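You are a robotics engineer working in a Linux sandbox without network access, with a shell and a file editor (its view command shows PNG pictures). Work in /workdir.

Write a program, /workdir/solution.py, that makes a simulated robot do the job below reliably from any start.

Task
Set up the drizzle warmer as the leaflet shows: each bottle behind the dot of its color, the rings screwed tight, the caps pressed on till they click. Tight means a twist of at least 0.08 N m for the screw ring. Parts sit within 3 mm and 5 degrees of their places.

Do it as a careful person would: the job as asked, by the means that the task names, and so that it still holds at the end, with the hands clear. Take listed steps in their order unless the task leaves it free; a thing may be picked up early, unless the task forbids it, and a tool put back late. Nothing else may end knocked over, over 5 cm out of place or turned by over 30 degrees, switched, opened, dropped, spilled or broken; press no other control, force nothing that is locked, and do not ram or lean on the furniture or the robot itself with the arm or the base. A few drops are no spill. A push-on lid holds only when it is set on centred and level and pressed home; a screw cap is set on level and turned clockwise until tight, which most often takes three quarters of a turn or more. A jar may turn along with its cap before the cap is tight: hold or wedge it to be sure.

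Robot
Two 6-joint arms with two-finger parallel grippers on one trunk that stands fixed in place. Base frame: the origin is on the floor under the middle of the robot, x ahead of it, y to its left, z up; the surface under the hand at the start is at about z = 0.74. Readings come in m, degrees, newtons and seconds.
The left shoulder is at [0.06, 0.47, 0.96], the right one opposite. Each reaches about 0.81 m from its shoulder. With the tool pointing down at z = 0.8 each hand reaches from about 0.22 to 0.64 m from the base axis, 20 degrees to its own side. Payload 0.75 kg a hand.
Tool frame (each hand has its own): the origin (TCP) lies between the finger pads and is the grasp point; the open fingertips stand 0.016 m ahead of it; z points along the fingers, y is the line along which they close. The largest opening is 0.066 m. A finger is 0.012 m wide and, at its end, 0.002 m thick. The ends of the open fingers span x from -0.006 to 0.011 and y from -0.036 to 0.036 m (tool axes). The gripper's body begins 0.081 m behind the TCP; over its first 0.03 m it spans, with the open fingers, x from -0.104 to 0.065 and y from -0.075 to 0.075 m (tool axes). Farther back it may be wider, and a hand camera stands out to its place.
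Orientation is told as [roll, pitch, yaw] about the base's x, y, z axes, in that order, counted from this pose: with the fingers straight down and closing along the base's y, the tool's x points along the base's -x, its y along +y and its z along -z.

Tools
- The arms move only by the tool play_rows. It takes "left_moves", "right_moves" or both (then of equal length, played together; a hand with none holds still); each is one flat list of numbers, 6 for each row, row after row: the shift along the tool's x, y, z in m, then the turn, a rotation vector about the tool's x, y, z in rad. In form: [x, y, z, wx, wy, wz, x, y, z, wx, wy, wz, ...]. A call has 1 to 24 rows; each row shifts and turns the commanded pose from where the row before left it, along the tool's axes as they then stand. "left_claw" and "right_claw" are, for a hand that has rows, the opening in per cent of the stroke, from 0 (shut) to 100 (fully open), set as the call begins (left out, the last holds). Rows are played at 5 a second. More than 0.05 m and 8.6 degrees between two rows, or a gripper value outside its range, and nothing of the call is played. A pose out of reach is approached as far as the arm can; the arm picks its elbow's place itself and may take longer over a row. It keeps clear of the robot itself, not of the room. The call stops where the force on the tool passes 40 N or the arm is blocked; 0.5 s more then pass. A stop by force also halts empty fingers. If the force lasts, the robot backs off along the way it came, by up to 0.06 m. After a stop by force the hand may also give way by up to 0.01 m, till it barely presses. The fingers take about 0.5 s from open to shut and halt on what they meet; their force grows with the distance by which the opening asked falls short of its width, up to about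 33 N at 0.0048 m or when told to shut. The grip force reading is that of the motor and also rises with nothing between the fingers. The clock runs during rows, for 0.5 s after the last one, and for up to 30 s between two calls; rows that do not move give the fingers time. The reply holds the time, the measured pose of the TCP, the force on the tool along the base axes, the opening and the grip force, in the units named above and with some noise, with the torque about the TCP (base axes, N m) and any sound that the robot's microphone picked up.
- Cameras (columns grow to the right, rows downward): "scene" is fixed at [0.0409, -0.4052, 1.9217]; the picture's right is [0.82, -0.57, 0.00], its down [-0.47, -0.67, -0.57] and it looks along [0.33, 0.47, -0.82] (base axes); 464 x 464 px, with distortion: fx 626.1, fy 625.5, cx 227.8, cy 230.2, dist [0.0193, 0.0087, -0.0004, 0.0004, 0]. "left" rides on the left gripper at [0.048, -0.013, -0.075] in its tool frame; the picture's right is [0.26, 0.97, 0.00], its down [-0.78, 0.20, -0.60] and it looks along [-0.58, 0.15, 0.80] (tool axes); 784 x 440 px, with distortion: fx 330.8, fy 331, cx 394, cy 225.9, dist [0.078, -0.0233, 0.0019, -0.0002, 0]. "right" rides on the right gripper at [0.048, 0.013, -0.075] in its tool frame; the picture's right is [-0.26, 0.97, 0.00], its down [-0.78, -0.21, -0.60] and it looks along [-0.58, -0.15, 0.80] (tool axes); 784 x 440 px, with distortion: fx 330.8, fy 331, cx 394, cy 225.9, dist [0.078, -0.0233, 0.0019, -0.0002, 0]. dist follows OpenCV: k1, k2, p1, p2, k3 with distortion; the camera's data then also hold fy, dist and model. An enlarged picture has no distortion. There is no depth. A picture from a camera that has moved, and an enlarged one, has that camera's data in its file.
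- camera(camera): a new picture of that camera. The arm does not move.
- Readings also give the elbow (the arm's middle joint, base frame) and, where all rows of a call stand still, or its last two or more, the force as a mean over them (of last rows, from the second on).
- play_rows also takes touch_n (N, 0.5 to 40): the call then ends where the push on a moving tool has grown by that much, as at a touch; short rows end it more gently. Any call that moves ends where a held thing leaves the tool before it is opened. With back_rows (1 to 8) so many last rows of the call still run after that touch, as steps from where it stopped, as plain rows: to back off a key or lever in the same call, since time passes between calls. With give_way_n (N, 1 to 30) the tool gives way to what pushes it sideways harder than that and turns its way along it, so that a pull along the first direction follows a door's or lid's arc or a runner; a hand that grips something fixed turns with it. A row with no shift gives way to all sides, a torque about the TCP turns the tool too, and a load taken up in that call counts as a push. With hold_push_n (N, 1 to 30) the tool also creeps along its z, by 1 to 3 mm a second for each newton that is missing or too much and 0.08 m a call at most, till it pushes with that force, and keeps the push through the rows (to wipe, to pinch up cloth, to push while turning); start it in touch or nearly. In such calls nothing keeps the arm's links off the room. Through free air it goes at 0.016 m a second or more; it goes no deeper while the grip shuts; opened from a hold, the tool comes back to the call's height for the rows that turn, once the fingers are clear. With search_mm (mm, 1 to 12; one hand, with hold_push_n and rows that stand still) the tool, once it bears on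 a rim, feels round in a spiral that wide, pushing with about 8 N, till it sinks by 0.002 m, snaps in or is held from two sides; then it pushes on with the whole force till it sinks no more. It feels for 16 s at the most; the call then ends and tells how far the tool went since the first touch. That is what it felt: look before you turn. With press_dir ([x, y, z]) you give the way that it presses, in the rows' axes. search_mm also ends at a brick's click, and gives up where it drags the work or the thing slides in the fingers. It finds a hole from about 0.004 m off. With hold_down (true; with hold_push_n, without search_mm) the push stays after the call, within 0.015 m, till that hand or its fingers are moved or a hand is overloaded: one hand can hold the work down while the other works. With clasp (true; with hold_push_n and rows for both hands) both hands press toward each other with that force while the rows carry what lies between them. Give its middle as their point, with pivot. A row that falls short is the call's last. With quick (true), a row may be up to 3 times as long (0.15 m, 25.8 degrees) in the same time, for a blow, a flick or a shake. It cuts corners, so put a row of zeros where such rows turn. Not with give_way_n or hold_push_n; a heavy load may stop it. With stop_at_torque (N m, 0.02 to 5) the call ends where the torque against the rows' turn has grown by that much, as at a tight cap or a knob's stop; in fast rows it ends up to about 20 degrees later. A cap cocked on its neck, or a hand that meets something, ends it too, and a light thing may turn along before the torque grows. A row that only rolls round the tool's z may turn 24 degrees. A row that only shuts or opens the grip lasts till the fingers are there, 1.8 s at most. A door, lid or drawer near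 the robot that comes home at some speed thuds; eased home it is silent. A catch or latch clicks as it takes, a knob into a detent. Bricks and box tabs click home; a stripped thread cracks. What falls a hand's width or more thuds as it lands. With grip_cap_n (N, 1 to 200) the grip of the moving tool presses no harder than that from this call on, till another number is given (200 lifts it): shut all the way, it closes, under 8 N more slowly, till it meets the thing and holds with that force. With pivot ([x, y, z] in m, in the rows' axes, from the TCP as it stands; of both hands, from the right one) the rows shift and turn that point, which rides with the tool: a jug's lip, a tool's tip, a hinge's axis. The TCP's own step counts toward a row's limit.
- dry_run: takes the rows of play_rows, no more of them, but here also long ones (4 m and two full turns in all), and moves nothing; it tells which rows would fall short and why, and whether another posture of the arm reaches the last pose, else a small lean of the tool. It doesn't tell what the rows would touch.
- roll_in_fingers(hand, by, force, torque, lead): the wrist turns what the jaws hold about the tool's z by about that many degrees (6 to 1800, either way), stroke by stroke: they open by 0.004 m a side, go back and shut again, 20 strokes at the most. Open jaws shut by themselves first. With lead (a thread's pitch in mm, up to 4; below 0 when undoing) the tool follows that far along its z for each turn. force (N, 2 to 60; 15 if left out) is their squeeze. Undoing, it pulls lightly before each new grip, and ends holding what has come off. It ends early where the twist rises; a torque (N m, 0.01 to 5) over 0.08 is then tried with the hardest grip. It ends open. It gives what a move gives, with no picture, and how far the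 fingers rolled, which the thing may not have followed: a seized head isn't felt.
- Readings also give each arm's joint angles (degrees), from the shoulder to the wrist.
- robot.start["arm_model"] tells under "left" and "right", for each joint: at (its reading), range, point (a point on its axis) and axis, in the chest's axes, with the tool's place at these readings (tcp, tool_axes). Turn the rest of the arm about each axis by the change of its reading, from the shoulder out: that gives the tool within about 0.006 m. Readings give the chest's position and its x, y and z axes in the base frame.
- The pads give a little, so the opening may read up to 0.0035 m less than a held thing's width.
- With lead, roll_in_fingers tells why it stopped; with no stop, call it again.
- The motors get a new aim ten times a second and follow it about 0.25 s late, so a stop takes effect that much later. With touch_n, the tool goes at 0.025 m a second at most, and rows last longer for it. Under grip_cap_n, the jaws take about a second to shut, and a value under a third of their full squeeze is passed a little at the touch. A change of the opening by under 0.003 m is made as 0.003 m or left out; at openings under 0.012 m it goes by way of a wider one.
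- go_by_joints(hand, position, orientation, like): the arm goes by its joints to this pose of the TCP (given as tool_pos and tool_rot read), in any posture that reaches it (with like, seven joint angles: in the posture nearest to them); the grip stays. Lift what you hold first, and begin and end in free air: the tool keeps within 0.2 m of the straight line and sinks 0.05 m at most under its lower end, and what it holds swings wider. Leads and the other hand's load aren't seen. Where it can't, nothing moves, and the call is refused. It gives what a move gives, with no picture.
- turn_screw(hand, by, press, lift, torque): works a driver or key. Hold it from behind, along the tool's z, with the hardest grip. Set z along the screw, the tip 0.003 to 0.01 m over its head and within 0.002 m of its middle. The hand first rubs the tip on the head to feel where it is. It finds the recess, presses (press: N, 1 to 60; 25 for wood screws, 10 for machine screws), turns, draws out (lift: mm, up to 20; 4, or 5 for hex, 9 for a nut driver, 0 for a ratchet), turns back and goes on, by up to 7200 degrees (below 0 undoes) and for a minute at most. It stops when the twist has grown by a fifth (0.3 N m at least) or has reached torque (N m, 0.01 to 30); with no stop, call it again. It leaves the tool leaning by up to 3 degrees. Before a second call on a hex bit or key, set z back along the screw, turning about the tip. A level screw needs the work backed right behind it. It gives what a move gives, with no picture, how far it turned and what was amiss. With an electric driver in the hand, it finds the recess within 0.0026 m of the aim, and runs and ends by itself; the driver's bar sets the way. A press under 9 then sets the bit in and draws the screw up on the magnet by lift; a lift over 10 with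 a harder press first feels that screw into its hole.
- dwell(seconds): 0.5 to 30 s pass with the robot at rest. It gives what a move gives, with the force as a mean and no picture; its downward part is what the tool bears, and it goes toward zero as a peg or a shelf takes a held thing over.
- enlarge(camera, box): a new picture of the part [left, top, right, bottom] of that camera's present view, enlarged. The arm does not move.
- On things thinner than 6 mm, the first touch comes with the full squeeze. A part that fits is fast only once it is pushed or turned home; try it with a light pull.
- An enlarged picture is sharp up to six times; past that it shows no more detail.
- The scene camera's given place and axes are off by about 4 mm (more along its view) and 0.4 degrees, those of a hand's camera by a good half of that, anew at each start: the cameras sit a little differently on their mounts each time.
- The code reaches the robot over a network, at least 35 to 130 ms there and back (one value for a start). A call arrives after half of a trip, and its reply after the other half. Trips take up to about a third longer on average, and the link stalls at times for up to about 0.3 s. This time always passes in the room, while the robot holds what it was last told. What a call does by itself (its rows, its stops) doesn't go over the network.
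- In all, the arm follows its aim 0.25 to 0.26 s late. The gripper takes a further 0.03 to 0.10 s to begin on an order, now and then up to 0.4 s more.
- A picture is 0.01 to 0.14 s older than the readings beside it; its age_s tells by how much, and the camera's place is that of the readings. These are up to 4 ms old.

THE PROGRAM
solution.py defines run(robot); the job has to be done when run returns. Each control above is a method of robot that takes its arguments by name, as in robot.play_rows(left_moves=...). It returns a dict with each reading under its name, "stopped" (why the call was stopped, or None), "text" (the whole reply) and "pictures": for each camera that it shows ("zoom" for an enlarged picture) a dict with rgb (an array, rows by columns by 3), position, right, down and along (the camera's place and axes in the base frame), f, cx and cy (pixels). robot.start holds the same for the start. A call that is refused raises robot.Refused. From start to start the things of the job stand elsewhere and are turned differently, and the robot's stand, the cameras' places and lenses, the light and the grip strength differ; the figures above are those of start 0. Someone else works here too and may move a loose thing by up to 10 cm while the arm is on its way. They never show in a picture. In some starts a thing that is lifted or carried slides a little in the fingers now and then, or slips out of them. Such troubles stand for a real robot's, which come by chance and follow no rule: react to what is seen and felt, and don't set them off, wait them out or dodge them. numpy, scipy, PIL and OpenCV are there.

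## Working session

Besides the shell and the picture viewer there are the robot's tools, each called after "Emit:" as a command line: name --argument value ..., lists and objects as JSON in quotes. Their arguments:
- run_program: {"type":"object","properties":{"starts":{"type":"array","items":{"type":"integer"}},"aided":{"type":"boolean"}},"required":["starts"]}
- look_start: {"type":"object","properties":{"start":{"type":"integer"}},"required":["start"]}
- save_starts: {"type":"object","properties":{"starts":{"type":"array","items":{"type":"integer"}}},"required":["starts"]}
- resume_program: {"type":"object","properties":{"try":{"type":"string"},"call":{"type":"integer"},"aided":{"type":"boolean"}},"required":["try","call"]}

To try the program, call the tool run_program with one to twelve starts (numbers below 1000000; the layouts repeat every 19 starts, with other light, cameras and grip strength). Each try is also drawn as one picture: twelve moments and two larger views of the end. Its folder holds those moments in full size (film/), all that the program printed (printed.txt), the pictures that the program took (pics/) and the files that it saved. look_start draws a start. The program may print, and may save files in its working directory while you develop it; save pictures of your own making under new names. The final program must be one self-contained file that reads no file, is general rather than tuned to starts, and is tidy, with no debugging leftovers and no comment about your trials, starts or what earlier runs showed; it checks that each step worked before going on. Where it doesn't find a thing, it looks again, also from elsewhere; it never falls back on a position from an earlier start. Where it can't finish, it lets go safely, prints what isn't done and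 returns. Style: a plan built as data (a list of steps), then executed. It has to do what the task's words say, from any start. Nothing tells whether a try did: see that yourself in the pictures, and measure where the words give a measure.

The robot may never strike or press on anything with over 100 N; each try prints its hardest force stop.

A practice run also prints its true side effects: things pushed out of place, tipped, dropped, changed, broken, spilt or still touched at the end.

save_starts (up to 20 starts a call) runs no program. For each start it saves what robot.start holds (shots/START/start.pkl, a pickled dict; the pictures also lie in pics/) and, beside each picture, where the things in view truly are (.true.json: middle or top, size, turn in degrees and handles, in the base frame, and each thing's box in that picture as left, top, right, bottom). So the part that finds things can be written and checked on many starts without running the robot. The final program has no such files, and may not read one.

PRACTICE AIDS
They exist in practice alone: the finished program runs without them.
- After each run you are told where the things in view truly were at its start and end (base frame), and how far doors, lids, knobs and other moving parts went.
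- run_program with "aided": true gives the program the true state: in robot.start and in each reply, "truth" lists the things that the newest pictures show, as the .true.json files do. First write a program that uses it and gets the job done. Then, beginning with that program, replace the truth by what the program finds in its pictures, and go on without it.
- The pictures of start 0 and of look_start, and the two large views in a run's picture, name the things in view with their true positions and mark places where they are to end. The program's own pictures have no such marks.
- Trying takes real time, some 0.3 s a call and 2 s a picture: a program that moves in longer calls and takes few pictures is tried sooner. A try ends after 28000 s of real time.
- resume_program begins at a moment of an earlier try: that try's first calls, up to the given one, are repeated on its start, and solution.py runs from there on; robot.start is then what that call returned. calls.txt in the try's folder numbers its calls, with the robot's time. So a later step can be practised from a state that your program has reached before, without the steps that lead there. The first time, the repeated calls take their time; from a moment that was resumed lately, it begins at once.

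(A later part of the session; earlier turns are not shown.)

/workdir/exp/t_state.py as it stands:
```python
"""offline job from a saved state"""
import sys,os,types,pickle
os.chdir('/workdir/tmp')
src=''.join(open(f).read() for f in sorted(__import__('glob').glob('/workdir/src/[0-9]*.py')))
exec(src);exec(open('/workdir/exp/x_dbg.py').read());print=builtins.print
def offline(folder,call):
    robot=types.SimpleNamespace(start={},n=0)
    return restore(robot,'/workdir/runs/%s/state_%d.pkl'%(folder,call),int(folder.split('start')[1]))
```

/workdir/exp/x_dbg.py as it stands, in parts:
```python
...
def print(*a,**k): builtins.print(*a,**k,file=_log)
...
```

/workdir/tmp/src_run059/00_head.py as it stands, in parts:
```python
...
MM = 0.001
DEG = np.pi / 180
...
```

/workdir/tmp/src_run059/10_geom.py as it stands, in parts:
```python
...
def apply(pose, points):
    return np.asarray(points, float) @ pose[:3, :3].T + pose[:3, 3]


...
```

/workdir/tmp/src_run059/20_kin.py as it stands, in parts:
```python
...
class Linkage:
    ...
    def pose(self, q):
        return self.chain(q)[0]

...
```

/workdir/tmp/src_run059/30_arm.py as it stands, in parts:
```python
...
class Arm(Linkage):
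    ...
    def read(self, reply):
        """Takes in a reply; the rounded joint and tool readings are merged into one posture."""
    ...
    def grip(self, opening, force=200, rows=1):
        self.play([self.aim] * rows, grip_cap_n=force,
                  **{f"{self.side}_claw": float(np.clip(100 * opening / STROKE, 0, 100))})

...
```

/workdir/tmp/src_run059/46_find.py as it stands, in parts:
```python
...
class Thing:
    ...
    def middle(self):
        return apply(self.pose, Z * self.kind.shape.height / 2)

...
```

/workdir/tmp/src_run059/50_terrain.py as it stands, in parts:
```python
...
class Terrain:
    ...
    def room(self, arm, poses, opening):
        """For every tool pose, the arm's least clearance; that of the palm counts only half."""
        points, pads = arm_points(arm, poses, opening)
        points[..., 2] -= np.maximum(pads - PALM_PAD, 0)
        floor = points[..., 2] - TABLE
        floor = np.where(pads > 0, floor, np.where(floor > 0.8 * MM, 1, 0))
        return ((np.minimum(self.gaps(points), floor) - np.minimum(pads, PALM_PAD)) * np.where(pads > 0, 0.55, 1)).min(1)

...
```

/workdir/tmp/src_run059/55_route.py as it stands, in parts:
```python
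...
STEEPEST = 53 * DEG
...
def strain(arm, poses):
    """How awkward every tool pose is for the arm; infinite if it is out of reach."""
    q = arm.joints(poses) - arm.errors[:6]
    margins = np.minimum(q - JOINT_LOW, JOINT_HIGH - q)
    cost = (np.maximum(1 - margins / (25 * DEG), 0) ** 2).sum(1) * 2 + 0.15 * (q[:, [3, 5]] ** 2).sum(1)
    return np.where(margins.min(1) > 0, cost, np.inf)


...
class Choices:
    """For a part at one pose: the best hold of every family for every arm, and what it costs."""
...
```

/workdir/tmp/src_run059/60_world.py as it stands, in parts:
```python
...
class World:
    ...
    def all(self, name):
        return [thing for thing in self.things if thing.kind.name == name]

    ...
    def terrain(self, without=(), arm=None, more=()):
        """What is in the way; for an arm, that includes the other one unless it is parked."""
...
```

```bash
cd /workdir && cat src/65_handling.py src/55_route.py src/50_terrain.py
```

```text
# ---------------------------------------------------------------------------------------------
# Taking parts up and setting them down
# ---------------------------------------------------------------------------------------------

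MOST_HOPS = 6


class Load:
    """A part between an arm's fingers; `hold` is its pose in the tool's frame.

    `refuge` tells where it can be set down: the pose to let go of it in, and the one it then takes.
    """

    def __init__(self, thing, hold, grip, opening, refuge):
        self.thing, self.hold, self.grip, self.refuge = thing, hold, grip, refuge
        self.opening = min(opening, grip.width)

    @property
    def points(self):
        surface = self.thing.kind.shape.surface
        return apply(self.hold, surface[::len(surface) // 150 + 1])

    def tool_for(self, pose):
        return pose @ inverse(self.hold)

    def follow(self, arm):
        self.thing.pose = arm.here @ self.hold
        if arm.opening < 0.4 * self.opening - 1.2 * MM or "left the tool" in (arm.reply["stopped"] or ""):
            arm.load, self.thing.lost = None, True
            raise Setback(f"the {self.thing.kind.name} slipped out of the fingers")


def clearing_height(thing, tool, way=Z):
    """How far the tool has to draw back for its fingertips to be well clear of a thing."""
    return max(((thing.points - apply(tool, FINGERTIP)) @ way).max() + 10 * MM, 18 * MM)


def take(world, move):
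    """Goes to a part, looks whether it is still there, and picks it up."""
    arm, thing, hold, kind = move.arm, move.thing, move.hold, move.thing.kind
    out = way_out(kind, thing.pose)
    rise = clearing_height(thing, thing.pose @ hold.tool, out)
    arm.grip(hold.grip.opening)
    world.travel(arm, shifted(thing.pose @ hold.tool, out * (rise + 18 * MM)))
    views = [arm.look(thing.points, 8 * MM)]
    freedom = on_table(thing, 2.5) if thing.at_rest else anyhow(thing, 1.5)
    fit = Fit(kind.shape, thing.pose, views, freedom, solids_round(thing, world.others(thing)))
    if not thing.shown_by(fit):
        thing.lost = True
        raise Setback(f"the {kind.name} is not where it was")
    thing.pose = fit.pose
    if righted(thing, views) is not fit.pose:
        thing.lost = True
        raise Setback(f"the {kind.name} seems to lie the other way round")
    grasp = thing.pose @ hold.tool
    top = shifted(grasp, out * rise)
    arm.shunned.append(grasp)
    arm.settle(shifted(top, -out * 6 * MM), shifted(top, out * 8 * MM), FINGERTIP, 1.2 * MM)
    arm.settle(grasp, top, FINGERTIP, 1.8 * MM, afresh=False)
    if arm.miss(grasp, FINGERTIP)[2] < -1.5 * MM:
        arm.lower(grasp, FINGERTIP)
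    arrived = norm(arm.miss(grasp, FINGERTIP)) < 3.5 * MM
    if arrived:
        arm.grip(0, rows=4)
    if not -4.5 * MM < arm.opening - hold.grip.width < 2 * MM + SLACK * hold.grip.pinch:
        thing.lost = True
        raise Setback(f"the fingers did not {'close on' if arrived else 'get down beside'} the {kind.name}")
    arm.shunned.pop()
    thing.seat, astray = move.target if move.station is None else None, not thing.at_rest
    offset = arm.miss(grasp, FINGERTIP) @ arm.here[:3, :3] * [1, 0, 1]
    taken = grasp @ inverse(move.final.tool)
    arm.load = Load(thing, shifted(inverse(move.final.tool), offset), hold.grip, arm.opening,
                    (taken, taken) if move.station is None else (move.target, move.station))
    arm.lift(60 * MM if astray else 20 * MM)
    if astray:
        with contextlib.suppress(Setback):
            check_hold(arm)


def check_hold(arm, view=None):
    """Finds out how the part sits between the fingers; it may have slid, or rolled into line with them."""
    load, shape = arm.load, arm.load.thing.kind.shape
    view = view or arm.look(load.thing.points, 6 * MM)
    axes, pivot = arm.here[:3, :3], apply(arm.here, FINGERTIP - 4 * MM * Z)
    spin, askew, fits = min(0.1 / shape.radius, 3), shape.long * load.hold[1, 2], []
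    poses = [swung(load.thing.pose, pivot, -axes[:, 0] * roll) for roll in np.linspace(0, askew, 1 + int(abs(askew) / (2 * DEG)))]
    for slide in (1, 4):
        spins = 0.3 * spin + (len(poses) > 1), slide * spin, 0.3 * spin
        fits.append(max((Fit(shape, pose, [view], freedoms((slide, 0.3, slide), spins, axes, pose[:3, 3] - pivot))
                         for pose in poses), key=lambda fit: fit.support))
        if fits[0].support > load.thing.kind.sure:
            break
    fit = fits[-1] if fits[-1].support > fits[0].support + 0.05 else fits[0]
    if fit.support < SEEN * load.thing.kind.sure:
        raise Setback(f"the {load.thing.kind.name} cannot be made out between the fingers")
    load.hold, load.thing.pose = inverse(arm.here) @ fit.pose, fit.pose


def let_go(arm):
    thing, opening = arm.load.thing, arm.load.grip.opening
    arm.rest()
    arm.load = None
    arm.grip(opening, rows=2)
    arm.lift(clearing_height(thing, arm.here) + 18 * MM)


def set_down(world, arm):
    """Puts the held part on the table."""
    load, (target, station) = arm.load, arm.load.refuge
    world.travel(arm, shifted(load.tool_for(target), Z * 25 * MM))
    try:
        check_hold(arm)
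    except Setback:
        target = shifted(target, Z * 2 * MM)
    else:
        target = shifted(target, Z * (TABLE - apply(target, load.thing.kind.shape.surface)[:, 2].min()))
    goal = load.tool_for(target)
    top = shifted(goal, Z * 16 * MM)
    arm.settle(shifted(goal, Z * 4 * MM), top, FINGERTIP, 1.5 * MM)
    arm.drop(shifted(goal, -Z * MM), top)
    let_go(arm)
    load.thing.pose = station


def bring(world, things, seat, rise, bearers=()):
    """Gets one of some like parts into a hand that can put it on a seat; returns that arm."""
    for _ in range(MOST_HOPS):
        world.find_lost()
        move = world.best_move(things, seat, rise, bearers)
        if not np.isfinite(move.cost):
            move.thing.lost = True
            raise Setback(f"no way is open to bring a {move.thing.kind.name} to its place")
        take(world, move)
        if move.station is None:
            return move.arm
        set_down(world, move.arm)
        things = [move.thing]
    raise Setback(f"the {things[0].kind.name} does not come to lie as it should")


def leave_here(arm):
    """Lowers the held part onto whatever is under it."""
    thing = arm.load.thing
    arm.slide(Z * (TABLE - thing.points[:, 2].min()), touch_n=15)
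    let_go(arm)
    thing.lost = True


def free_hands(world, anywhere=False):
    """After a setback: sets down whatever is held and draws both hands back."""
    for arm in world.arms:
        if not arm.load and not arm.parked:
            arm.rest()
            arm.grip(opening_for(arm.opening), rows=2)
            arm.lift(40 * MM)
    for arm in world.arms:
        if arm.load and anywhere:
            leave_here(arm)
        elif arm.load:
            arm.lift(50 * MM)
            set_down(world, arm)
# ---------------------------------------------------------------------------------------------
# Choosing grasps, and where to set a part down in between when no single grasp will do
# ---------------------------------------------------------------------------------------------

STEEPEST = 53 * DEG
HOP_COST = 4.0


def way_out(kind, pose):
    """The direction in which the open fingers slide off a part."""
    return pose[:3, 2] if kind.shape.long else Z


def strain(arm, poses):
    """How awkward every tool pose is for the arm; infinite if it is out of reach."""
    q = arm.joints(poses) - arm.errors[:6]
    margins = np.minimum(q - JOINT_LOW, JOINT_HIGH - q)
    cost = (np.maximum(1 - margins / (25 * DEG), 0) ** 2).sum(1) * 2 + 0.15 * (q[:, [3, 5]] ** 2).sum(1)
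    return np.where(margins.min(1) > 0, cost, np.inf)


def pose_costs(arm, poses, opening, terrain, rise):
    """What it costs to come from the offset `rise` onto every tool pose; near a failed one, more."""
    tilt = np.arccos(np.clip(-poses[:, 2, 2], -1, 1))
    before = poses + frame(rise) - np.eye(4)
    cost = np.maximum(strain(arm, poses), strain(arm, before)) + (tilt / (35 * DEG)) ** 2
    for failed in arm.shunned:
        cost += 8 * np.exp(-((poses - failed) ** 2 * [3, 3, 3, 1000]).sum((1, 2)))
    fine = np.isfinite(cost)
    if fine.any():
        room = np.min([terrain.room(arm, some[fine], opening) for some in [poses] + [before] * (norm(rise[:2]) > 5 * MM)], 0)
        cost[fine] += np.where(room > 0, (np.maximum(9 * MM - room, 0) / (3.5 * MM)) ** 2, np.inf)
    return cost


class Choices:
    """For a part at one pose: the best hold of every family for every arm, and what it costs."""

    def __init__(self, arms, kind, pose, terrain, rise):
        self.pose = pose
        tools = pose @ kind.tools
        level = (-tools[:, 2, 2] > np.cos(STEEPEST)) & (kind.shape.long | (abs(tools[:, 2, 1]) < np.sin(5 * DEG)))
        costs = np.full((len(arms), len(tools)), np.inf)
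        for cost, arm in zip(costs, arms):
            for opening in set(kind.openings[level]):
                some = level & (kind.openings == opening)
                cost[some] = pose_costs(arm, tools[some], opening, terrain, way_out(kind, pose) * rise)
        by_family = costs[:, kind.families]
        self.cost = by_family.min(2)
        self.hold = kind.families[np.arange(len(kind.families)), by_family.argmin(2)]


class Move:
    """One pick and put: `hold` takes the part; held as `final` is, it is to come to `target`.

    `station` is the pose in which it then comes to rest, or None if the target is its seat.
    """

    def __init__(self, thing, arm, hold, final, target, cost, station=None):
        self.thing, self.arm, self.hold, self.final = thing, arm, hold, final
        self.target, self.cost, self.station = target, cost, station


def route(arms, thing, start, finish, stations=(), may_arrive=True):
    """The first move on the cheapest way from `start` to `finish` (Choices), by way of any stations.

    At a station a part may be let go leaning by one pitch step; it then rocks onto its foot.
    A part that does not lie flat on the table is always set down there first.
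    """
    kind = thing.kind
    holding, makeshift, pitch = np.array([(hold.cost, hold.grip.makeshift, hold.pitch - kind.pitch)
                                          for hold in (kind.holds[k] for k in kind.families[:, 0])]).T
    arrive = finish.cost + np.where(makeshift, np.inf, (pitch / (22 * DEG)) ** 2 + (np.minimum(abs(pitch), 53 * DEG) / (38 * DEG)) ** 6)
    ways = np.full((*arrive.shape, 1), np.inf)
    if stations:
        picks = np.array([station.cost for station in stations])
        puts = picks[..., kind.neighbours[kind.shut]] + [0, 1.5, 1.5]
        for _ in range(3):
            ahead = (picks + holding + np.minimum(arrive, ways.min(2))).min((1, 2))
            ways = (puts + ahead[:, None, None, None] + HOP_COST).transpose(1, 2, 0, 3).reshape(*arrive.shape, -1)
    totals = start.cost + holding + np.array([arrive + (0 if may_arrive and thing.at_rest else np.inf), ways.min(2)])
    stops, a, family = np.unravel_index(totals.argmin(), totals.shape)
    hold = kind.holds[start.hold[a, family]]
    if not stops:
        return Move(thing, arms[a], hold, kind.holds[finish.hold[a, family]], finish.pose, totals.min())
    index, step = divmod(ways[a, family].argmin(), 3)
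    station, family = stations[index], kind.shut[family]
    put = kind.holds[station.hold[a, kind.neighbours[family, step]]]
    final = next(h for h in (kind.holds[k] for k in kind.families[family]) if h.facing == put.facing)
    return Move(thing, arms[a], hold, final, station.pose @ put.tool @ inverse(final.tool), totals.min(), station.pose)
# ---------------------------------------------------------------------------------------------
# Keeping clear of things
# ---------------------------------------------------------------------------------------------

AREA = Grid((0.16, -0.36), (0.8, 0.8), 1.25 * MM)
REACHES = np.array([0, 1, 2, 3, 5, 8, 12, 18, 26])
FAR = REACHES[-1] * AREA.cell


def lattice(*axes):
    return np.array(list(itertools.product(*axes))) * MM


FINGER_POINTS = np.vstack([
    lattice(np.linspace(np.interp(z, (-71, -48, 16.4), (-31, -24, -0.9)), np.interp(z, (-50, -37, 16.4), (28, 20, 9.4)), 4),
            (np.interp(z, (-48, 16.4), (6, 0)), np.interp(z, (-48, 16.4), (29, 2))), [z])
    for z in (16.4, 13, 9, 4, -2, -9, -17, -26, -36, -47, -58, -70)])
PALM_POINTS = np.vstack([
    lattice((-31, -11, 9, 28), np.linspace(-80, 80, 9), (-72, -100)),
    *[lattice([x], (-24, -14, -4), [z]) for x, z in ((40, -80), (56, -70), (65, -83), (53, -93))],
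    lattice(np.linspace(-120, -45, 5), (-35, -12, 12, 35), (-95, -145)),
    lattice((-35, 0, 35), (-35, 35), np.linspace(-120, -225, 5)),
    lattice((-40, 40), [0], np.linspace(-120, -225, 5))])
PALM_PAD, FOREARM_PAD, SWEEP_GAP = 1 * MM, 40 * MM, 16 * MM
STRAY = 0.11
TRUNK_FRONT, TRUNK_HEIGHT = 0.186, 98


def arm_points(arm, poses, opening, load=np.zeros((0, 3))):
    """Points on load, fingers, palm and forearm for every tool pose, and how thickly each is padded."""
    finger = FINGER_POINTS + Y * opening / 2
    hand = np.vstack([load, finger, finger * [1, -1, 1], PALM_POINTS * [1, arm.mirror, 1]])
    wrists, shares = arm.wrist(poses)[:, None], np.linspace(0, 1, 12)[:, None]
    forearm = wrists + shares * (arm.elbow(arm.joints(poses))[:, None] - wrists)
    pads = np.repeat([0, PALM_PAD, FOREARM_PAD], [len(load) + 2 * len(finger), len(PALM_POINTS), len(shares)])
    return np.hstack([hand @ poses[:, :3, :3].transpose(0, 2, 1) + poses[:, None, :3, 3], forearm]), pads


class Terrain:
    """A map of how high things stand (in mm), from the robot's trunk to the wall on its left.

    A lost thing may lie anywhere near where it was last, and on top of anything there.
    """

    def __init__(self, clutter, things, wall):
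        heights, self.wall = clutter.copy(), wall
        heights[AREA.floor[..., 0] < TRUNK_FRONT] = TRUNK_HEIGHT
        for thing in (thing for thing in things if not thing.lost):
            points = thing.points
            tops = np.ceil((points[:, 2] - TABLE) / MM)
            corners = np.rint((points[:, :2] - AREA.low) / AREA.cell * 8).astype(np.int32)
            own = np.zeros_like(heights)
            for top in np.arange(tops.max(), 0, -3)[::-1]:
                cv2.fillConvexPoly(own, cv2.convexHull(corners[tops > top - 3]), int(top), shift=3)
            heights = np.maximum(heights, own)
        strays = np.zeros_like(heights)
        for thing in (thing for thing in things if thing.lost):
            shape, near = thing.kind.shape, thing.covers(AREA.floor, STRAY)
            strays[near] = np.maximum(strays[near], int(max(shape.height, min(2 * shape.radius, 0.07)) / MM))
        heights, layers = heights + strays, []
        for step in range(1, REACHES[-1] + 1):
            heights = cv2.dilate(heights, cv2.getStructuringElement(cv2.MORPH_CROSS if step % 3 else cv2.MORPH_RECT, (3, 3)))
            if step in REACHES:
                layers.append(heights)
        self.layers = np.stack(layers, -1)

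    def gaps(self, points, wall_slack=0.0):
        """Distance from points to the nearest thing; beyond FAR only the height above things counts."""
        rows, columns = AREA.cells(points)
        gaps, tallest = self.wall + wall_slack - points[..., 1], self.layers[rows, columns, -1]
        near = (tallest > 0) & (points[..., 2] < TABLE + tallest * MM + 2 * FAR)
        tops = self.layers[rows[near], columns[near]]
        above = np.maximum(points[near][:, 2:] - TABLE - tops * MM, 0)
        gaps[near] = np.minimum(gaps[near], np.where(tops > 0, np.hypot(REACHES[:-1] * AREA.cell, above), 1).min(1))
        return gaps

    def room(self, arm, poses, opening):
        """For every tool pose, the arm's least clearance; that of the palm counts only half."""
        points, pads = arm_points(arm, poses, opening)
        points[..., 2] -= np.maximum(pads - PALM_PAD, 0)
        floor = points[..., 2] - TABLE
        floor = np.where(pads > 0, floor, np.where(floor > 0.8 * MM, 1, 0))
        return ((np.minimum(self.gaps(points), floor) - np.minimum(pads, PALM_PAD)) * np.where(pads > 0, 0.55, 1)).min(1)

    def passable(self, arm, poses):
        """Whether the arm, as it is loaded, can sweep through these poses."""
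        points, pads = arm_points(arm, poses, arm.opening, *([arm.load.points] if arm.load else []))
        points[..., 2] -= np.maximum(pads - PALM_PAD, 0)
        gaps = np.minimum(self.gaps(points, SWEEP_GAP), points[..., 2] - TABLE)
        return (gaps - np.minimum(pads, PALM_PAD)).min() > SWEEP_GAP
```

```bash
cd /workdir && for d in runs/059_start*; do echo "# $d"; awk '/^==.*thermometer/{p=1} p' $d/log.txt | grep -E "take thermo|check_hold|took|set_on" | cut -c1-150 | head -8; done; cat exp/sh.py; grep -n "PROBE\b\|PROBE =" -A3 src/27_parts.py | head -60
```

```text
# runs/059_start20
  take thermometer left [ 396.4  539.6  748.7] lean 79 pitch -90  cost 9.4 -> [ 395.0   84.6  741.4] call 1480
    took 27.0 off [ 0.5  0.0 -0.3]
    f129 check_hold probe sup 0.87 sh 0.81 d [-0.4  0.1  0.2] [ 0.5  0.1  0.2]
  take thermometer right [ 395.0   45.0  748.9] lean 79 pitch 38  cost 4.2 -> seat call 1507
    took 27.0 off [ 0.8  0.0 -0.7]
    f131 check_hold probe sup 0.74 sh 0.81 d [-1.2  0.0 -0.5] [ 0.1  0.9 -0.0]
    set_on [-0.1 -0.3 -6.0] F [ 2.0  2.3  4.6]
    f134 check_hold probe sup 0.61 sh 0.81 d [-0.1 -0.4 -0.2] [-0.6  0.5 -0.0]
# runs/059_start21
  take thermometer left [ 424.0  537.7  748.8] lean 79 pitch -82  cost 9.8 -> [ 464.3  254.8  741.4] call 2305
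    took 26.9 off [ 0.3  0.0 -0.5]
    f160 check_hold probe sup 0.81 sh 0.82 d [ 0.6 -0.4  0.4] [ 0.2 -0.4 -0.5]
  take thermometer left [ 430.0  235.0  748.9] lean 79 pitch 45  cost 5.6 -> seat call 2330
    took 26.9 off [-0.1  0.0 -0.6]
    f162 check_hold probe sup 0.79 sh 0.74 d [ 1.0  1.1 -0.6] [ 0.6  0.1  0.0]
    set_on [ 0.8 -0.5 -3.0] F [ 1.9 -2.6  5.3]
    f165 check_hold probe sup 0.73 sh 0.74 d [ 0.7  0.3  0.2] [ 0.2 -0.4  0.0]
# runs/059_start24
  take thermometer left [ 274.0  600.7  748.8] lean 79 pitch 38  cost 4.3 -> seat call 1406
    took 26.9 off [ 1.3  0.0  0.4]
    f133 check_hold probe sup 0.78 sh 0.79 d [-0.8 -0.5  0.1] [-0.2  0.4  0.0]
    set_on [ 0.2  0.6 -5.2] F [ 0.3 -1.7  3.9]
    f136 check_hold probe sup 0.74 sh 0.79 d [ 0.8  1.1 -0.5] [ 0.3  0.1  0.0]
# runs/059_start26
  take thermometer left [ 518.8  509.2  748.8] lean 79 pitch 38  cost 6.0 -> seat call 1560
    took 26.9 off [ 0.4  0.0 -0.6]
    f132 check_hold probe sup 0.73 sh 0.80 d [ 1.2  0.1 -1.1] [-0.4 -0.4  0.0]
    set_on [ 1.7 -1.5 -0.7] F [-0.2 -0.9  7.1]
    set_on [ 2.1  1.5 -6.2] F [ 1.3 -2.0  4.1]
    f135 check_hold probe sup 0.65 sh 0.79 d [-0.4  0.1 -0.0] [-0.1  0.5  0.0]
# runs/059_start27
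  take thermometer left [ 273.1  619.1  748.9] lean 79 pitch 82  cost 8.5 -> [ 291.2  249.6  741.4] call 1256
    took 27.0 off [-0.9  0.0 -0.5]
    f122 check_hold probe sup 0.89 sh 0.63 d [ 0.2 -0.7 -1.1] [-0.6 -0.0 -0.1]
  take thermometer left [ 291.2  210.0  748.9] lean 79 pitch 38  cost 4.2 -> seat call 1286
    took 27.0 off [ 0.8  0.0  0.1]
    f124 check_hold probe sup 0.78 sh 0.80 d [ 0.7  1.3 -0.3] [ 0.6 -0.0  0.0]
    set_on [ 0.9  0.1 -5.2] F [ 1.1 -1.5  4.3]
    f127 check_hold probe sup 0.63 sh 0.80 d [ 0.4  0.3  0.0] [ 0.1 -0.3  0.0]
# runs/059_start28
  take thermometer left [ 580.2  328.9  748.9] lean 79 pitch 98  cost 11.1 -> [ 266.5   80.5  741.4] call 1509
    took 26.8 off [-0.1  0.0 -0.2]
    f130 check_hold probe sup 0.92 sh 0.66 d [ 0.6  0.2 -1.5] [-0.9 -0.6 -0.4]
  take thermometer right [ 286.2   46.3  748.9] lean 79 pitch 38  cost 4.1 -> seat call 1536
    took 26.8 off [-0.9  0.0  0.2]
    f132 check_hold probe sup 0.85 sh 0.77 d [ 0.5  0.1 -0.7] [ 0.1 -0.2 -0.0]
    set_on [ 0.8  1.4 -3.4] F [ 2.8  3.5  5.7]
    f135 check_hold probe sup 0.72 sh 0.78 d [ 0.4  0.6  0.1] [ 0.5 -0.3 -0.0]
# runs/059_start30
  take thermometer left [ 331.8  618.8  748.8] lean 79 pitch -75  cost 10.5 -> [ 340.0  141.7  741.4] call 1428
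    took 26.8 off [-0.4  0.0 -0.5]
    f124 check_hold probe sup 0.83 sh 0.82 d [ 0.8  0.4 -0.7] [ 0.2 -0.1  0.4]
  take thermometer left [ 340.0  181.3  748.9] lean 79 pitch 45  cost 5.9 -> seat call 1453
    took 26.8 off [ 0.4  0.0 -0.6]
    f126 check_hold probe sup 0.74 sh 0.77 d [-0.0  1.5 -0.6] [ 0.7  0.6  0.0]
    set_on [-0.3 -0.5 -5.4] F [ 1.6 -1.9  3.6]
    f129 check_hold probe sup 0.69 sh 0.75 d [ 0.2  0.3 -0.1] [-0.0  0.2  0.0]
# runs/059_start32
  take thermometer left [ 683.9  447.3  748.9] lean 79 pitch 105  cost 12.0 -> [ 342.5  284.6  741.4] call 1684
    took 27.2 off [-0.5  0.0 -0.9]
    f146 check_hold probe sup 0.92 sh 0.64 d [ 0.5 -0.6 -1.8] [-1.4 -0.1 -0.3]
  take thermometer left [ 342.5  245.0  748.9] lean 79 pitch 45  cost 5.4 -> seat call 1717
  take thermometer left [ 322.0  249.5  748.9] lean 79 pitch 45  cost 6.7 -> seat call 1745
    took 27.4 off [ 0.4  0.0 -0.6]
    f149 check_hold probe sup 0.83 sh 0.75 d [ 1.2  0.2  0.2] [-0.0 -0.2  0.0]
    set_on [ 0.0 -0.2 -5.6] F [ 2.1 -2.0  3.6]
# runs/059_start33
  take thermometer left [ 584.4  375.9  748.8] lean 79 pitch 38  cost 5.3 -> seat call 1450
    took 26.7 off [-0.2  0.0 -0.5]
    f133 check_hold probe sup 0.87 sh 0.82 d [ 0.4  0.7 -1.1] [ 0.2  0.0  0.0]
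    set_on [ 0.7  0.7 -5.2] F [ 0.8 -3.6  5.0]
    f136 check_hold probe sup 0.68 sh 0.81 d [-0.4  0.1 -0.1] [ 0.0  0.4  0.0]
# runs/059_start34
  take thermometer left [ 691.9  463.7  748.9] lean 79 pitch 105  cost 18.4 -> [ 343.8  230.8  741.4] call 2206
    took 27.0 off [-0.9  0.0 -0.4]
    f132 check_hold probe sup 0.92 sh 0.60 d [-0.0 -0.3 -2.1] [-1.5  0.0  0.1]
  take thermometer left [ 343.8  191.3  748.9] lean 79 pitch 52  cost 11.2 -> seat call 2239
    took 27.0 off [ 0.1  0.0 -0.6]
    f134 check_hold probe sup 0.75 sh 0.70 d [-0.8  0.1 -4.2] [ 0.0  1.1  0.0]
    set_on [-0.2 -0.4 -6.0] F [ 2.1 -2.0  3.8]
    f137 check_hold probe sup 0.76 sh 0.69 d [ 0.5 -0.1 -0.2] [-0.1  0.1  0.0]
# runs/059_start35
  take thermometer left [ 354.5  437.6  748.8] lean 79 pitch 82  cost 8.5 -> [ 286.2  243.3  741.4] call 1474
    took 26.9 off [-0.3  0.0 -0.2]
    f143 check_hold probe sup 0.85 sh 0.68 d [ 0.2  0.3 -1.1] [-0.4 -0.0 -0.1]
  take thermometer left [ 286.2  203.7  748.9] lean 79 pitch 38  cost 4.2 -> seat call 1501
    took 26.9 off [ 1.2  0.0  0.3]
    f145 check_hold probe sup 0.76 sh 0.77 d [-0.8  0.4  0.3] [ 0.2  0.5  0.0]
    set_on [-0.0  0.4 -6.2] F [-1.0 -1.1  3.0]
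    f148 check_hold probe sup 0.71 sh 0.78 d [ 0.7  1.0 -0.5] [ 0.1  0.1  0.0]
# runs/059_start36
  take thermometer left [ 470.2  567.8  748.7] lean 79 pitch 38  cost 5.5 -> seat call 1381
    took 26.8 off [-1.7  0.0 -0.4]
    f125 check_hold probe sup 0.73 sh 0.84 d [ 4.6  3.3 -2.8] [ 3.1 -4.5  0.1]
    set_on [ 3.0 -0.8  1.0] F [ 5.1 -5.6 10.5]
    set_on [ 4.5 -0.3  0.7] F [-4.2  5.7  7.1]
    set_on [-0.0 -1.5  0.0] F [ 2.5 -4.3  9.5]
    f128 check_hold probe sup 0.67 sh 0.82 d [-4.7 -1.2  0.9] [-1.0  3.6 -0.0]
    set_on [ 1.4  1.1  0.4] F [ 1.2 -3.2  8.4]
import sys,glob
exec(open('/workdir/exp/dev.py').read())
# sh.py RUN n n .. RUN n ..   (RUN contains '_')
ims=[]
for a in sys.argv[1:]:
    if '_' in a: run='/workdir/runs/'+a;continue
    fs=sorted(glob.glob(run+'/pics/%03d_*.png'%int(a[1:]))) if a[0]=='p' else sorted(glob.glob(run+'/f%03d_*.jpg'%int(a)))
    for f in fs: ims.append(cv2.resize(cv2.imread(f)[...,::-1],None,fx=.75,fy=.75,interpolation=cv2.INTER_AREA))
sheet(ims,1780)
42:PROBE = Shape(
43-    Loft([(66, 4), (68.3, 14.4), (79.3, 14.4), (80.5, 13)], rims={1: ANY, 2: ANY, 3: ANY}, limbs={1: ANY}),
44-    Loft([(0, 0.5), (3, 2), (66, 2)], limbs={0: ANY, 1: ANY}))
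45-STAND = Shape(
--
131:    Kind("thermometer", PROBE, 1, 0, 0.6, [(79.3, 1.4)], [Grip(69, 28.8, 128, slack=7)], pitch=20),
132-    Kind("nozzle", NOZZLE, 4, 0, 0.6, [UPRIGHT, (105, 12.1)],
133-         [Grip(5, 19, 158), Grip(24, 8, 53, cost=3, makeshift=True)]))}
134-
```

```bash
cd /workdir && python exp/sh.py 059_start36 124 125 128 131 138 139 && cat src/27_parts.py
```

```text
# ---------------------------------------------------------------------------------------------
# The kit and the gripper. Every part's origin is the middle of its foot. The warmer's origin lies
# under the middle of its well, its x axis runs along the well and its dots are on the -y side.
# ---------------------------------------------------------------------------------------------

SLOT_X = (-84, -28, 28, 84)
DOT_Y, DOT_RADIUS = -46, 9.4
PROBE_HOLE = (135, 0)
# Heights of the parts' feet: on the warmer, above the table; on a bottle, above the bottle's foot.
WARMER_TOP, LINER_SEAT, COVER_SEAT, BOTTLE_SEAT, PROBE_SEAT = np.array([50, 16, 53.5, 20, 16]) * MM
NOZZLE_SEAT, RING_START, RING_SEAT, CAP_SEAT = np.array([102, 98.8, 93, 126.7]) * MM

WARMER = Shape(
    Loft([(0, 152, 56, 8), (50, 152, 56, 8)], at=(0, -12), rims={1: LIGHT_IN}),
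    Loft([(16, 115.8, 25.8, 1.5), (50, 115.8, 25.8, 1.5)], hollow=True, rims={1: DARK_IN}),
    Loft([(16, 2.6, 2.6, 1.6), (50, 2.6, 2.6, 1.6)], at=PROBE_HOLE, hollow=True, rims={1: DARK_IN}),
    *[Loft([(49.9, DOT_RADIUS), (50, DOT_RADIUS)], at=(x, DOT_Y), rims={1: DARK_IN}) for x in SLOT_X])
LINER = Shape(
    Loft([(0, 114.8, 24.8, 5.5), (45.6, 114.8, 24.8, 5.5)]),
    Loft([(2, 112.5, 22.2, 3.2), (45.6, 112.5, 22.2, 3.2)], hollow=True, rims={1: DARK_IN}))
COVER = Shape(
    Loft([(0, 119, 29, 1), (13, 119, 29, 1)], rims={1: PURPLE_IN}),
    Loft([(0, 116, 26, 1), (9, 116, 26, 1)], hollow=True),
    *[Loft([(9, 18.8, 18.8, 7), (13, 18.8, 18.8, 7)], at=(x, 0), hollow=True, rims={0: ANY, 1: ANY}) for x in SLOT_X])
BOTTLE = Shape(
    Loft([(0, 18, 18, 8.5), (72, 18, 18, 8.5), (78.7, 18, 18, 8.5), (86, 12.2, 12.2, 5.5)],
         rims={0: ANY, 1: ANY, 2: ANY, 3: ANY}, limbs={0: ANY, 1: ANY}),
    Loft([(86, 11.5), (93, 11.5), (94, 12.2), (100.5, 12.2), (102, 11.4)], rims={4: ANY}),
    Loft([(102, 7.9), (107.8, 7.9), (110, 6.5)], rims={2: ANY}, limbs={0: ANY}),
    Loft([(110, 5), (110.05, 5)], rims={1: DARK_IN}))
NOZZLE = Shape(
    Loft([(0, 12), (2, 12)], rims={1: ANY}),
    Loft([(2, 9.5), (13, 9.5), (24, 6.05)], rims={0: ANY, 2: ANY}, limbs={0: ANY, 1: ANY}),
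    Loft([(24, 4), (31.3, 4), (33, 2.8)], rims={2: ANY}, limbs={0: ANY}),
    Loft([(30, 1.3), (33, 1.3)], hollow=True, rims={1: DARK_IN}))
RING = Shape(
    Loft([(0, 16.6), (13, 16.6), (14, 15.5)], rims={0: ANY, 1: ANY}, limbs={0: ANY}),
    Loft([(0, 13), (11.3, 13), (11.4, 10.5), (14, 10.5)], hollow=True, rims={3: ANY}))
CAP = Shape(
    Loft([(0, 7), (9.4, 7), (16, 7), (18, 6.3), (19, 5.4)], rims={0: ANY, 1: ANY, 3: ANY, 4: ANY}, limbs={0: ANY, 1: ANY}),
    Loft([(0, 4.3), (9, 4.3)], hollow=True, rims={0: DARK_IN}))
PROBE = Shape(
    Loft([(66, 4), (68.3, 14.4), (79.3, 14.4), (80.5, 13)], rims={1: ANY, 2: ANY, 3: ANY}, limbs={1: ANY}),
    Loft([(0, 0.5), (3, 2), (66, 2)], limbs={0: ANY, 1: ANY}))
STAND = Shape(
    Loft([(0, 25, 25, 1), (42, 25, 25, 1)], rims={1: ANY}),
    Loft([(10, 2.6), (42, 2.6)], hollow=True, rims={1: DARK_IN}))

FINGERTIP = np.array([4.3, 0, 16.4]) * MM
STROKE, SLACK = 66 * MM, 12 * MM
PITCH_STEP = 7.5
ALL_ROUND = np.arange(0, 360, 7.5)


def opening_for(width):
    return min(width + SLACK, STROKE)


class Grip:
    """Where the fingers take a part (mm, degrees): their tips `height` above its foot and `aside` from
    its middle, where it is `width` wide. The tool may face `facings` in the part's frame, pitch about
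    its closing line by up to `pitch`, and lean across that line by `leans`; the fingers open by `slack`.
    A `makeshift` serves only to move the part. What is pinched by a thin wall comes into line with the fingers.
    """

    def __init__(self, height, width, pitch, facings=ALL_ROUND, leans=(0,), aside=0, cost=0.0, makeshift=False, slack=12):
        self.height, self.width, self.aside, self.pinch = height * MM, width * MM, aside * MM, width < 4
        self.opening = min(self.width + slack * MM, STROKE)
        self.pitches = np.arange(-(pitch // PITCH_STEP), pitch // PITCH_STEP + 1) * PITCH_STEP
        self.facings, self.leans, self.cost, self.makeshift = facings, leans, cost, makeshift


class Hold:
    """A grip at one facing, lean and pitch; `tool` is the tool's pose in the part's frame."""

    def __init__(self, grip, facing, lean, pitch):
        self.grip, self.facing, self.pitch = grip, facing * DEG, pitch * DEG
        axes = turn(X * lean * DEG) @ turn(-Y * self.pitch) @ DOWN
        tips = Y * grip.aside + Z * (grip.height + (2 + 4 * abs(np.sin(self.pitch))) * MM) + axes[:, 2] * 2 * MM
        self.tool = flat(0, 0, 0, self.facing) @ frame(tips - axes @ FINGERTIP, axes)
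        self.cost = grip.cost + grip.pinch * (lean / 25) ** 2


class Kind:
    """A sort of part.

    period: the turn about its axis after which it looks the same (0 if round);
    sure: the support from which a sighting needs no closer look;
    rests: the ways it can lie on the table, as (lean of its axis, height of its origin);
    tint: how its colour differs from the table's; marks: points on it (mm) that help to calibrate;
    pitch: the one at which it is best held for putting it in place.
    Holds that differ only by the part's symmetry form a family. Its neighbours differ by a pitch step,
    and it is `shut` into another one if the part turns as the fingers close.
    """

    def __init__(self, name, shape, count, period, sure, rests, grips=(), tint=None, marks=(), pitch=0):
        self.name, self.shape, self.count, self.period, self.sure = name, shape, count, period * DEG, sure
        self.tint, self.marks, self.pitch = tint, np.array(marks) * MM, pitch * DEG
        self.rests = [frame((-np.sin(lean * DEG) * shape.height / 2, 0, lift * MM), turn(Y * lean * DEG))
                      for lean, lift in rests]
        self.holds, members = [], {}
        for grip in grips:
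            for facing, lean, pitch in itertools.product(grip.facings, grip.leans, grip.pitches):
                members.setdefault((grip, facing % period if period else 0, lean, pitch), []).append(len(self.holds))
                self.holds.append(Hold(grip, facing, lean, pitch))
        self.tools = np.array([hold.tool for hold in self.holds])
        self.openings = np.array([hold.grip.opening for hold in self.holds])
        self.families = np.array(list(members.values()))
        order = {family: index for index, family in enumerate(members)}
        self.neighbours = np.array([[order.get((*family[:3], family[3] + step * PITCH_STEP), index) for step in (0, -1, 1)]
                                    for family, index in order.items()])
        self.shut = np.array([order[grip, facing, 0 if grip.pinch else lean, pitch] for grip, facing, lean, pitch in order])


UPRIGHT, ALONG, ACROSS = (0, 0), (0, 180), (90, 270)
PURPLE, RED = unit(np.array([[1, -6, 5], [9, -5, -4.0]]))
KINDS = {kind.name: kind for kind in (
    Kind("warmer", WARMER, 1, 360, 0.4, [UPRIGHT], marks=[(x, y, 50) for x in (-100, 100) for y in (-46, 26)]),
    Kind("cover", COVER, 1, 180, 0.55, [UPRIGHT], [Grip(3, 58, 45, ALONG), Grip(5, 18.4, 38, ACROSS, cost=2)],
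         PURPLE, [(-84, 0, 12), (84, 0, 12)]),
    Kind("liner", LINER, 1, 180, 0.72, [UPRIGHT],
         [Grip(28, 50, 45, ALONG), Grip(37, 50, 45, ALONG, cost=2), Grip(27, 52, 30, ALONG, (-14, 14), cost=5),
          *[Grip(34, 2.5, 30, ALONG, range(-45, 46, 15), aside, 4, True, 24) for aside in (-23.6, 23.6)]]),
    Kind("stand", STAND, 1, 90, 0.6, [UPRIGHT]),
    Kind("bottle", BOTTLE, 4, 90, 0.44, [UPRIGHT, (90, 18)], [Grip(90, 24.4, 143, ALL_ROUND[::2])], marks=[(0, 0, 85)]),
    Kind("ring", RING, 4, 0, 0.55, [UPRIGHT, (90, 16.4), (180, 14)],
         [Grip(4, 32.8, 180), Grip(7, 32.8, 53, cost=2, makeshift=True),
          *[Grip(6, 9, 45, aside=aside, cost=6, makeshift=True) for aside in (-12, 12)]], PURPLE, [(0, 0, 11)]),
    Kind("cap", CAP, 4, 0, 0.7, [UPRIGHT, (90, 7), (180, 19)],
         [Grip(5, 14, 180), Grip(7.5, 19, 0, leans=[90], cost=2, makeshift=True)], RED),
    Kind("thermometer", PROBE, 1, 0, 0.6, [(79.3, 1.4)], [Grip(69, 28.8, 128, slack=7)], pitch=20),
    Kind("nozzle", NOZZLE, 4, 0, 0.6, [UPRIGHT, (105, 12.1)],
         [Grip(5, 19, 158), Grip(24, 8, 53, cost=3, makeshift=True)]))}

# One finger in the tool frame (mm), with y counted outward from its tip.
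FINGER_PIECES = [np.array([[-0.9, 0, 16.3], [9.4, 0, 16.5], [9.4, 2, 16.5], [-0.9, 2, 16.3],
                           [-24, 6.3, -48], [20.3, 5.4, -38], [20.3, 24.4, -38], [-24, 30, -48]]),
                 np.array([(x, y, z) for x, z in ((15, -37), (26, -45), (28, -51), (25, -57), (20, -71),
                                                  (-31, -71), (-30, -50)) for y in (6, 30)])]
FINGER_PLANES = [ConvexHull(piece * MM).equations for piece in FINGER_PIECES]
FINGER_EDGES = [([9.38, 0, 16.51], [-0.87, -0.16, 16.2], Z),
                ([-0.87, -0.16, 16.2], [-15.22, 3.78, -23.8], -X),
                ([9.19, 2.89, 14.56], [14.97, 14.44, -13.44], X)]


class Fingertips:
    """The edges that the open fingers show against the room."""
    radius, long = 0.04, False

    @staticmethod
    def edges(eye, spacing):
        return [(*line_samples(*((np.array([start, end]) * MM + Y * STROKE / 2) * [1, side, 1]), out, spacing), DARK_IN)
                for start, end, out in FINGER_EDGES for side in (1, -1)]

    @staticmethod
    def hides(points, eye):
        return np.zeros(len(points), bool)


FINGERTIPS = Fingertips()
```

View /workdir/tmp/m1.png

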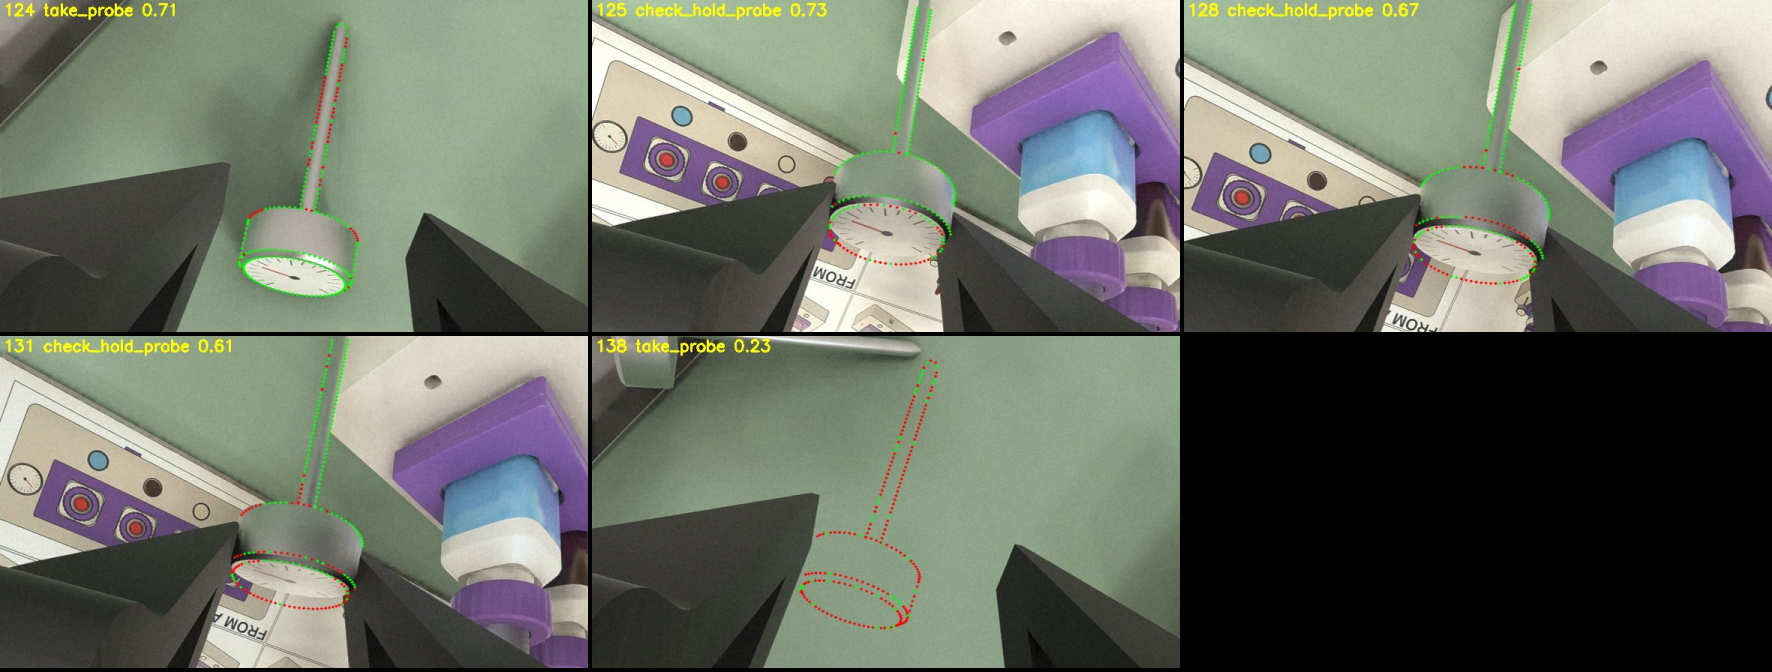

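```bash
cd /workdir && ls runs/059_start36/state* | sort -V | tail -7; cat > exp/t_th.py <<'E'
exec(open('/workdir/exp/t_state.py').read())
job=offline('059_start36',1704);w=job.world
p=w.all('thermometer')[0];p.lost=False
print('wall',w.wall,'tip',p.pose[:3,3],'dial',apply(p.pose,Z*.074))
for t in w.things:
    if not t.placed: print(t.kind.name,t.middle.round(3))
T=w.terrain([p])
c=Choices(w.arms,p.kind,p.pose,T,.05);print(c.cost.min(1))
tools=p.pose@p.kind.tools
level=(-tools[:,2,2]>np.cos(STEEPEST))&(abs(tools[:,2,1])<np.sin(5*DEG))
a=w.arms[0]
for k in np.nonzero(level)[0]:
    h=p.kind.holds[k]
    print(int(h.facing/DEG),int(h.pitch/DEG),'strain %.1f room %.1f'%(strain(a,tools[k:k+1])[0],T.room(a,tools[k:k+1],h.grip.opening)[0]/MM))
E
python exp/t_th.py; python exp/sh.py 059_start24 133 136 059_start21 162 059_start34 134 059_start36 134 137
```

```text
runs/059_start36/state_1288.pkl
runs/059_start36/state_1381.pkl
runs/059_start36/state_1627.pkl
runs/059_start36/state_1634.pkl
runs/059_start36/state_1673.pkl
runs/059_start36/state_1689.pkl
runs/059_start36/state_1704.pkl
wall 0.66 tip [ 0.5  0.6  0.7] dial [ 0.5  0.6  0.8]
warmer [ 0.5  0.2  0.8]
stand [ 0.5  0.4  0.8]
thermometer [ 0.5  0.6  0.7]
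[ inf  inf]
0 29 strain 0.3 room -87.1
0 37 strain 0.3 room -83.9
0 45 strain 0.3 room -81.5
0 52 strain 0.3 room -77.7
0 59 strain 0.3 room -72.6
0 67 strain 0.4 room -66.3
0 75 strain 0.5 room -58.9
0 82 strain 0.6 room -51.7
0 90 strain 0.7 room -45.2
0 97 strain 0.7 room -37.9
0 105 strain 0.8 room -30.0
0 112 strain 0.9 room -21.6
0 119 strain 1.0 room -12.9
0 127 strain 1.2 room -4.0
180 -127 strain 0.4 room -3.1
180 -119 strain 0.2 room -4.7
180 -112 strain 0.1 room -9.3
180 -105 strain 0.1 room -13.9
180 -97 strain 0.1 room -18.7
180 -90 strain 0.2 room -23.5
180 -82 strain 0.2 room -28.4
180 -75 strain 0.3 room -36.0
180 -67 strain 0.4 room -43.6
180 -59 strain 0.5 room -50.7
180 -52 strain 0.7 room -58.4
180 -45 strain 0.8 room -68.4
180 -37 strain 1.0 room -77.3
180 -29 strain 1.1 room -84.8
```

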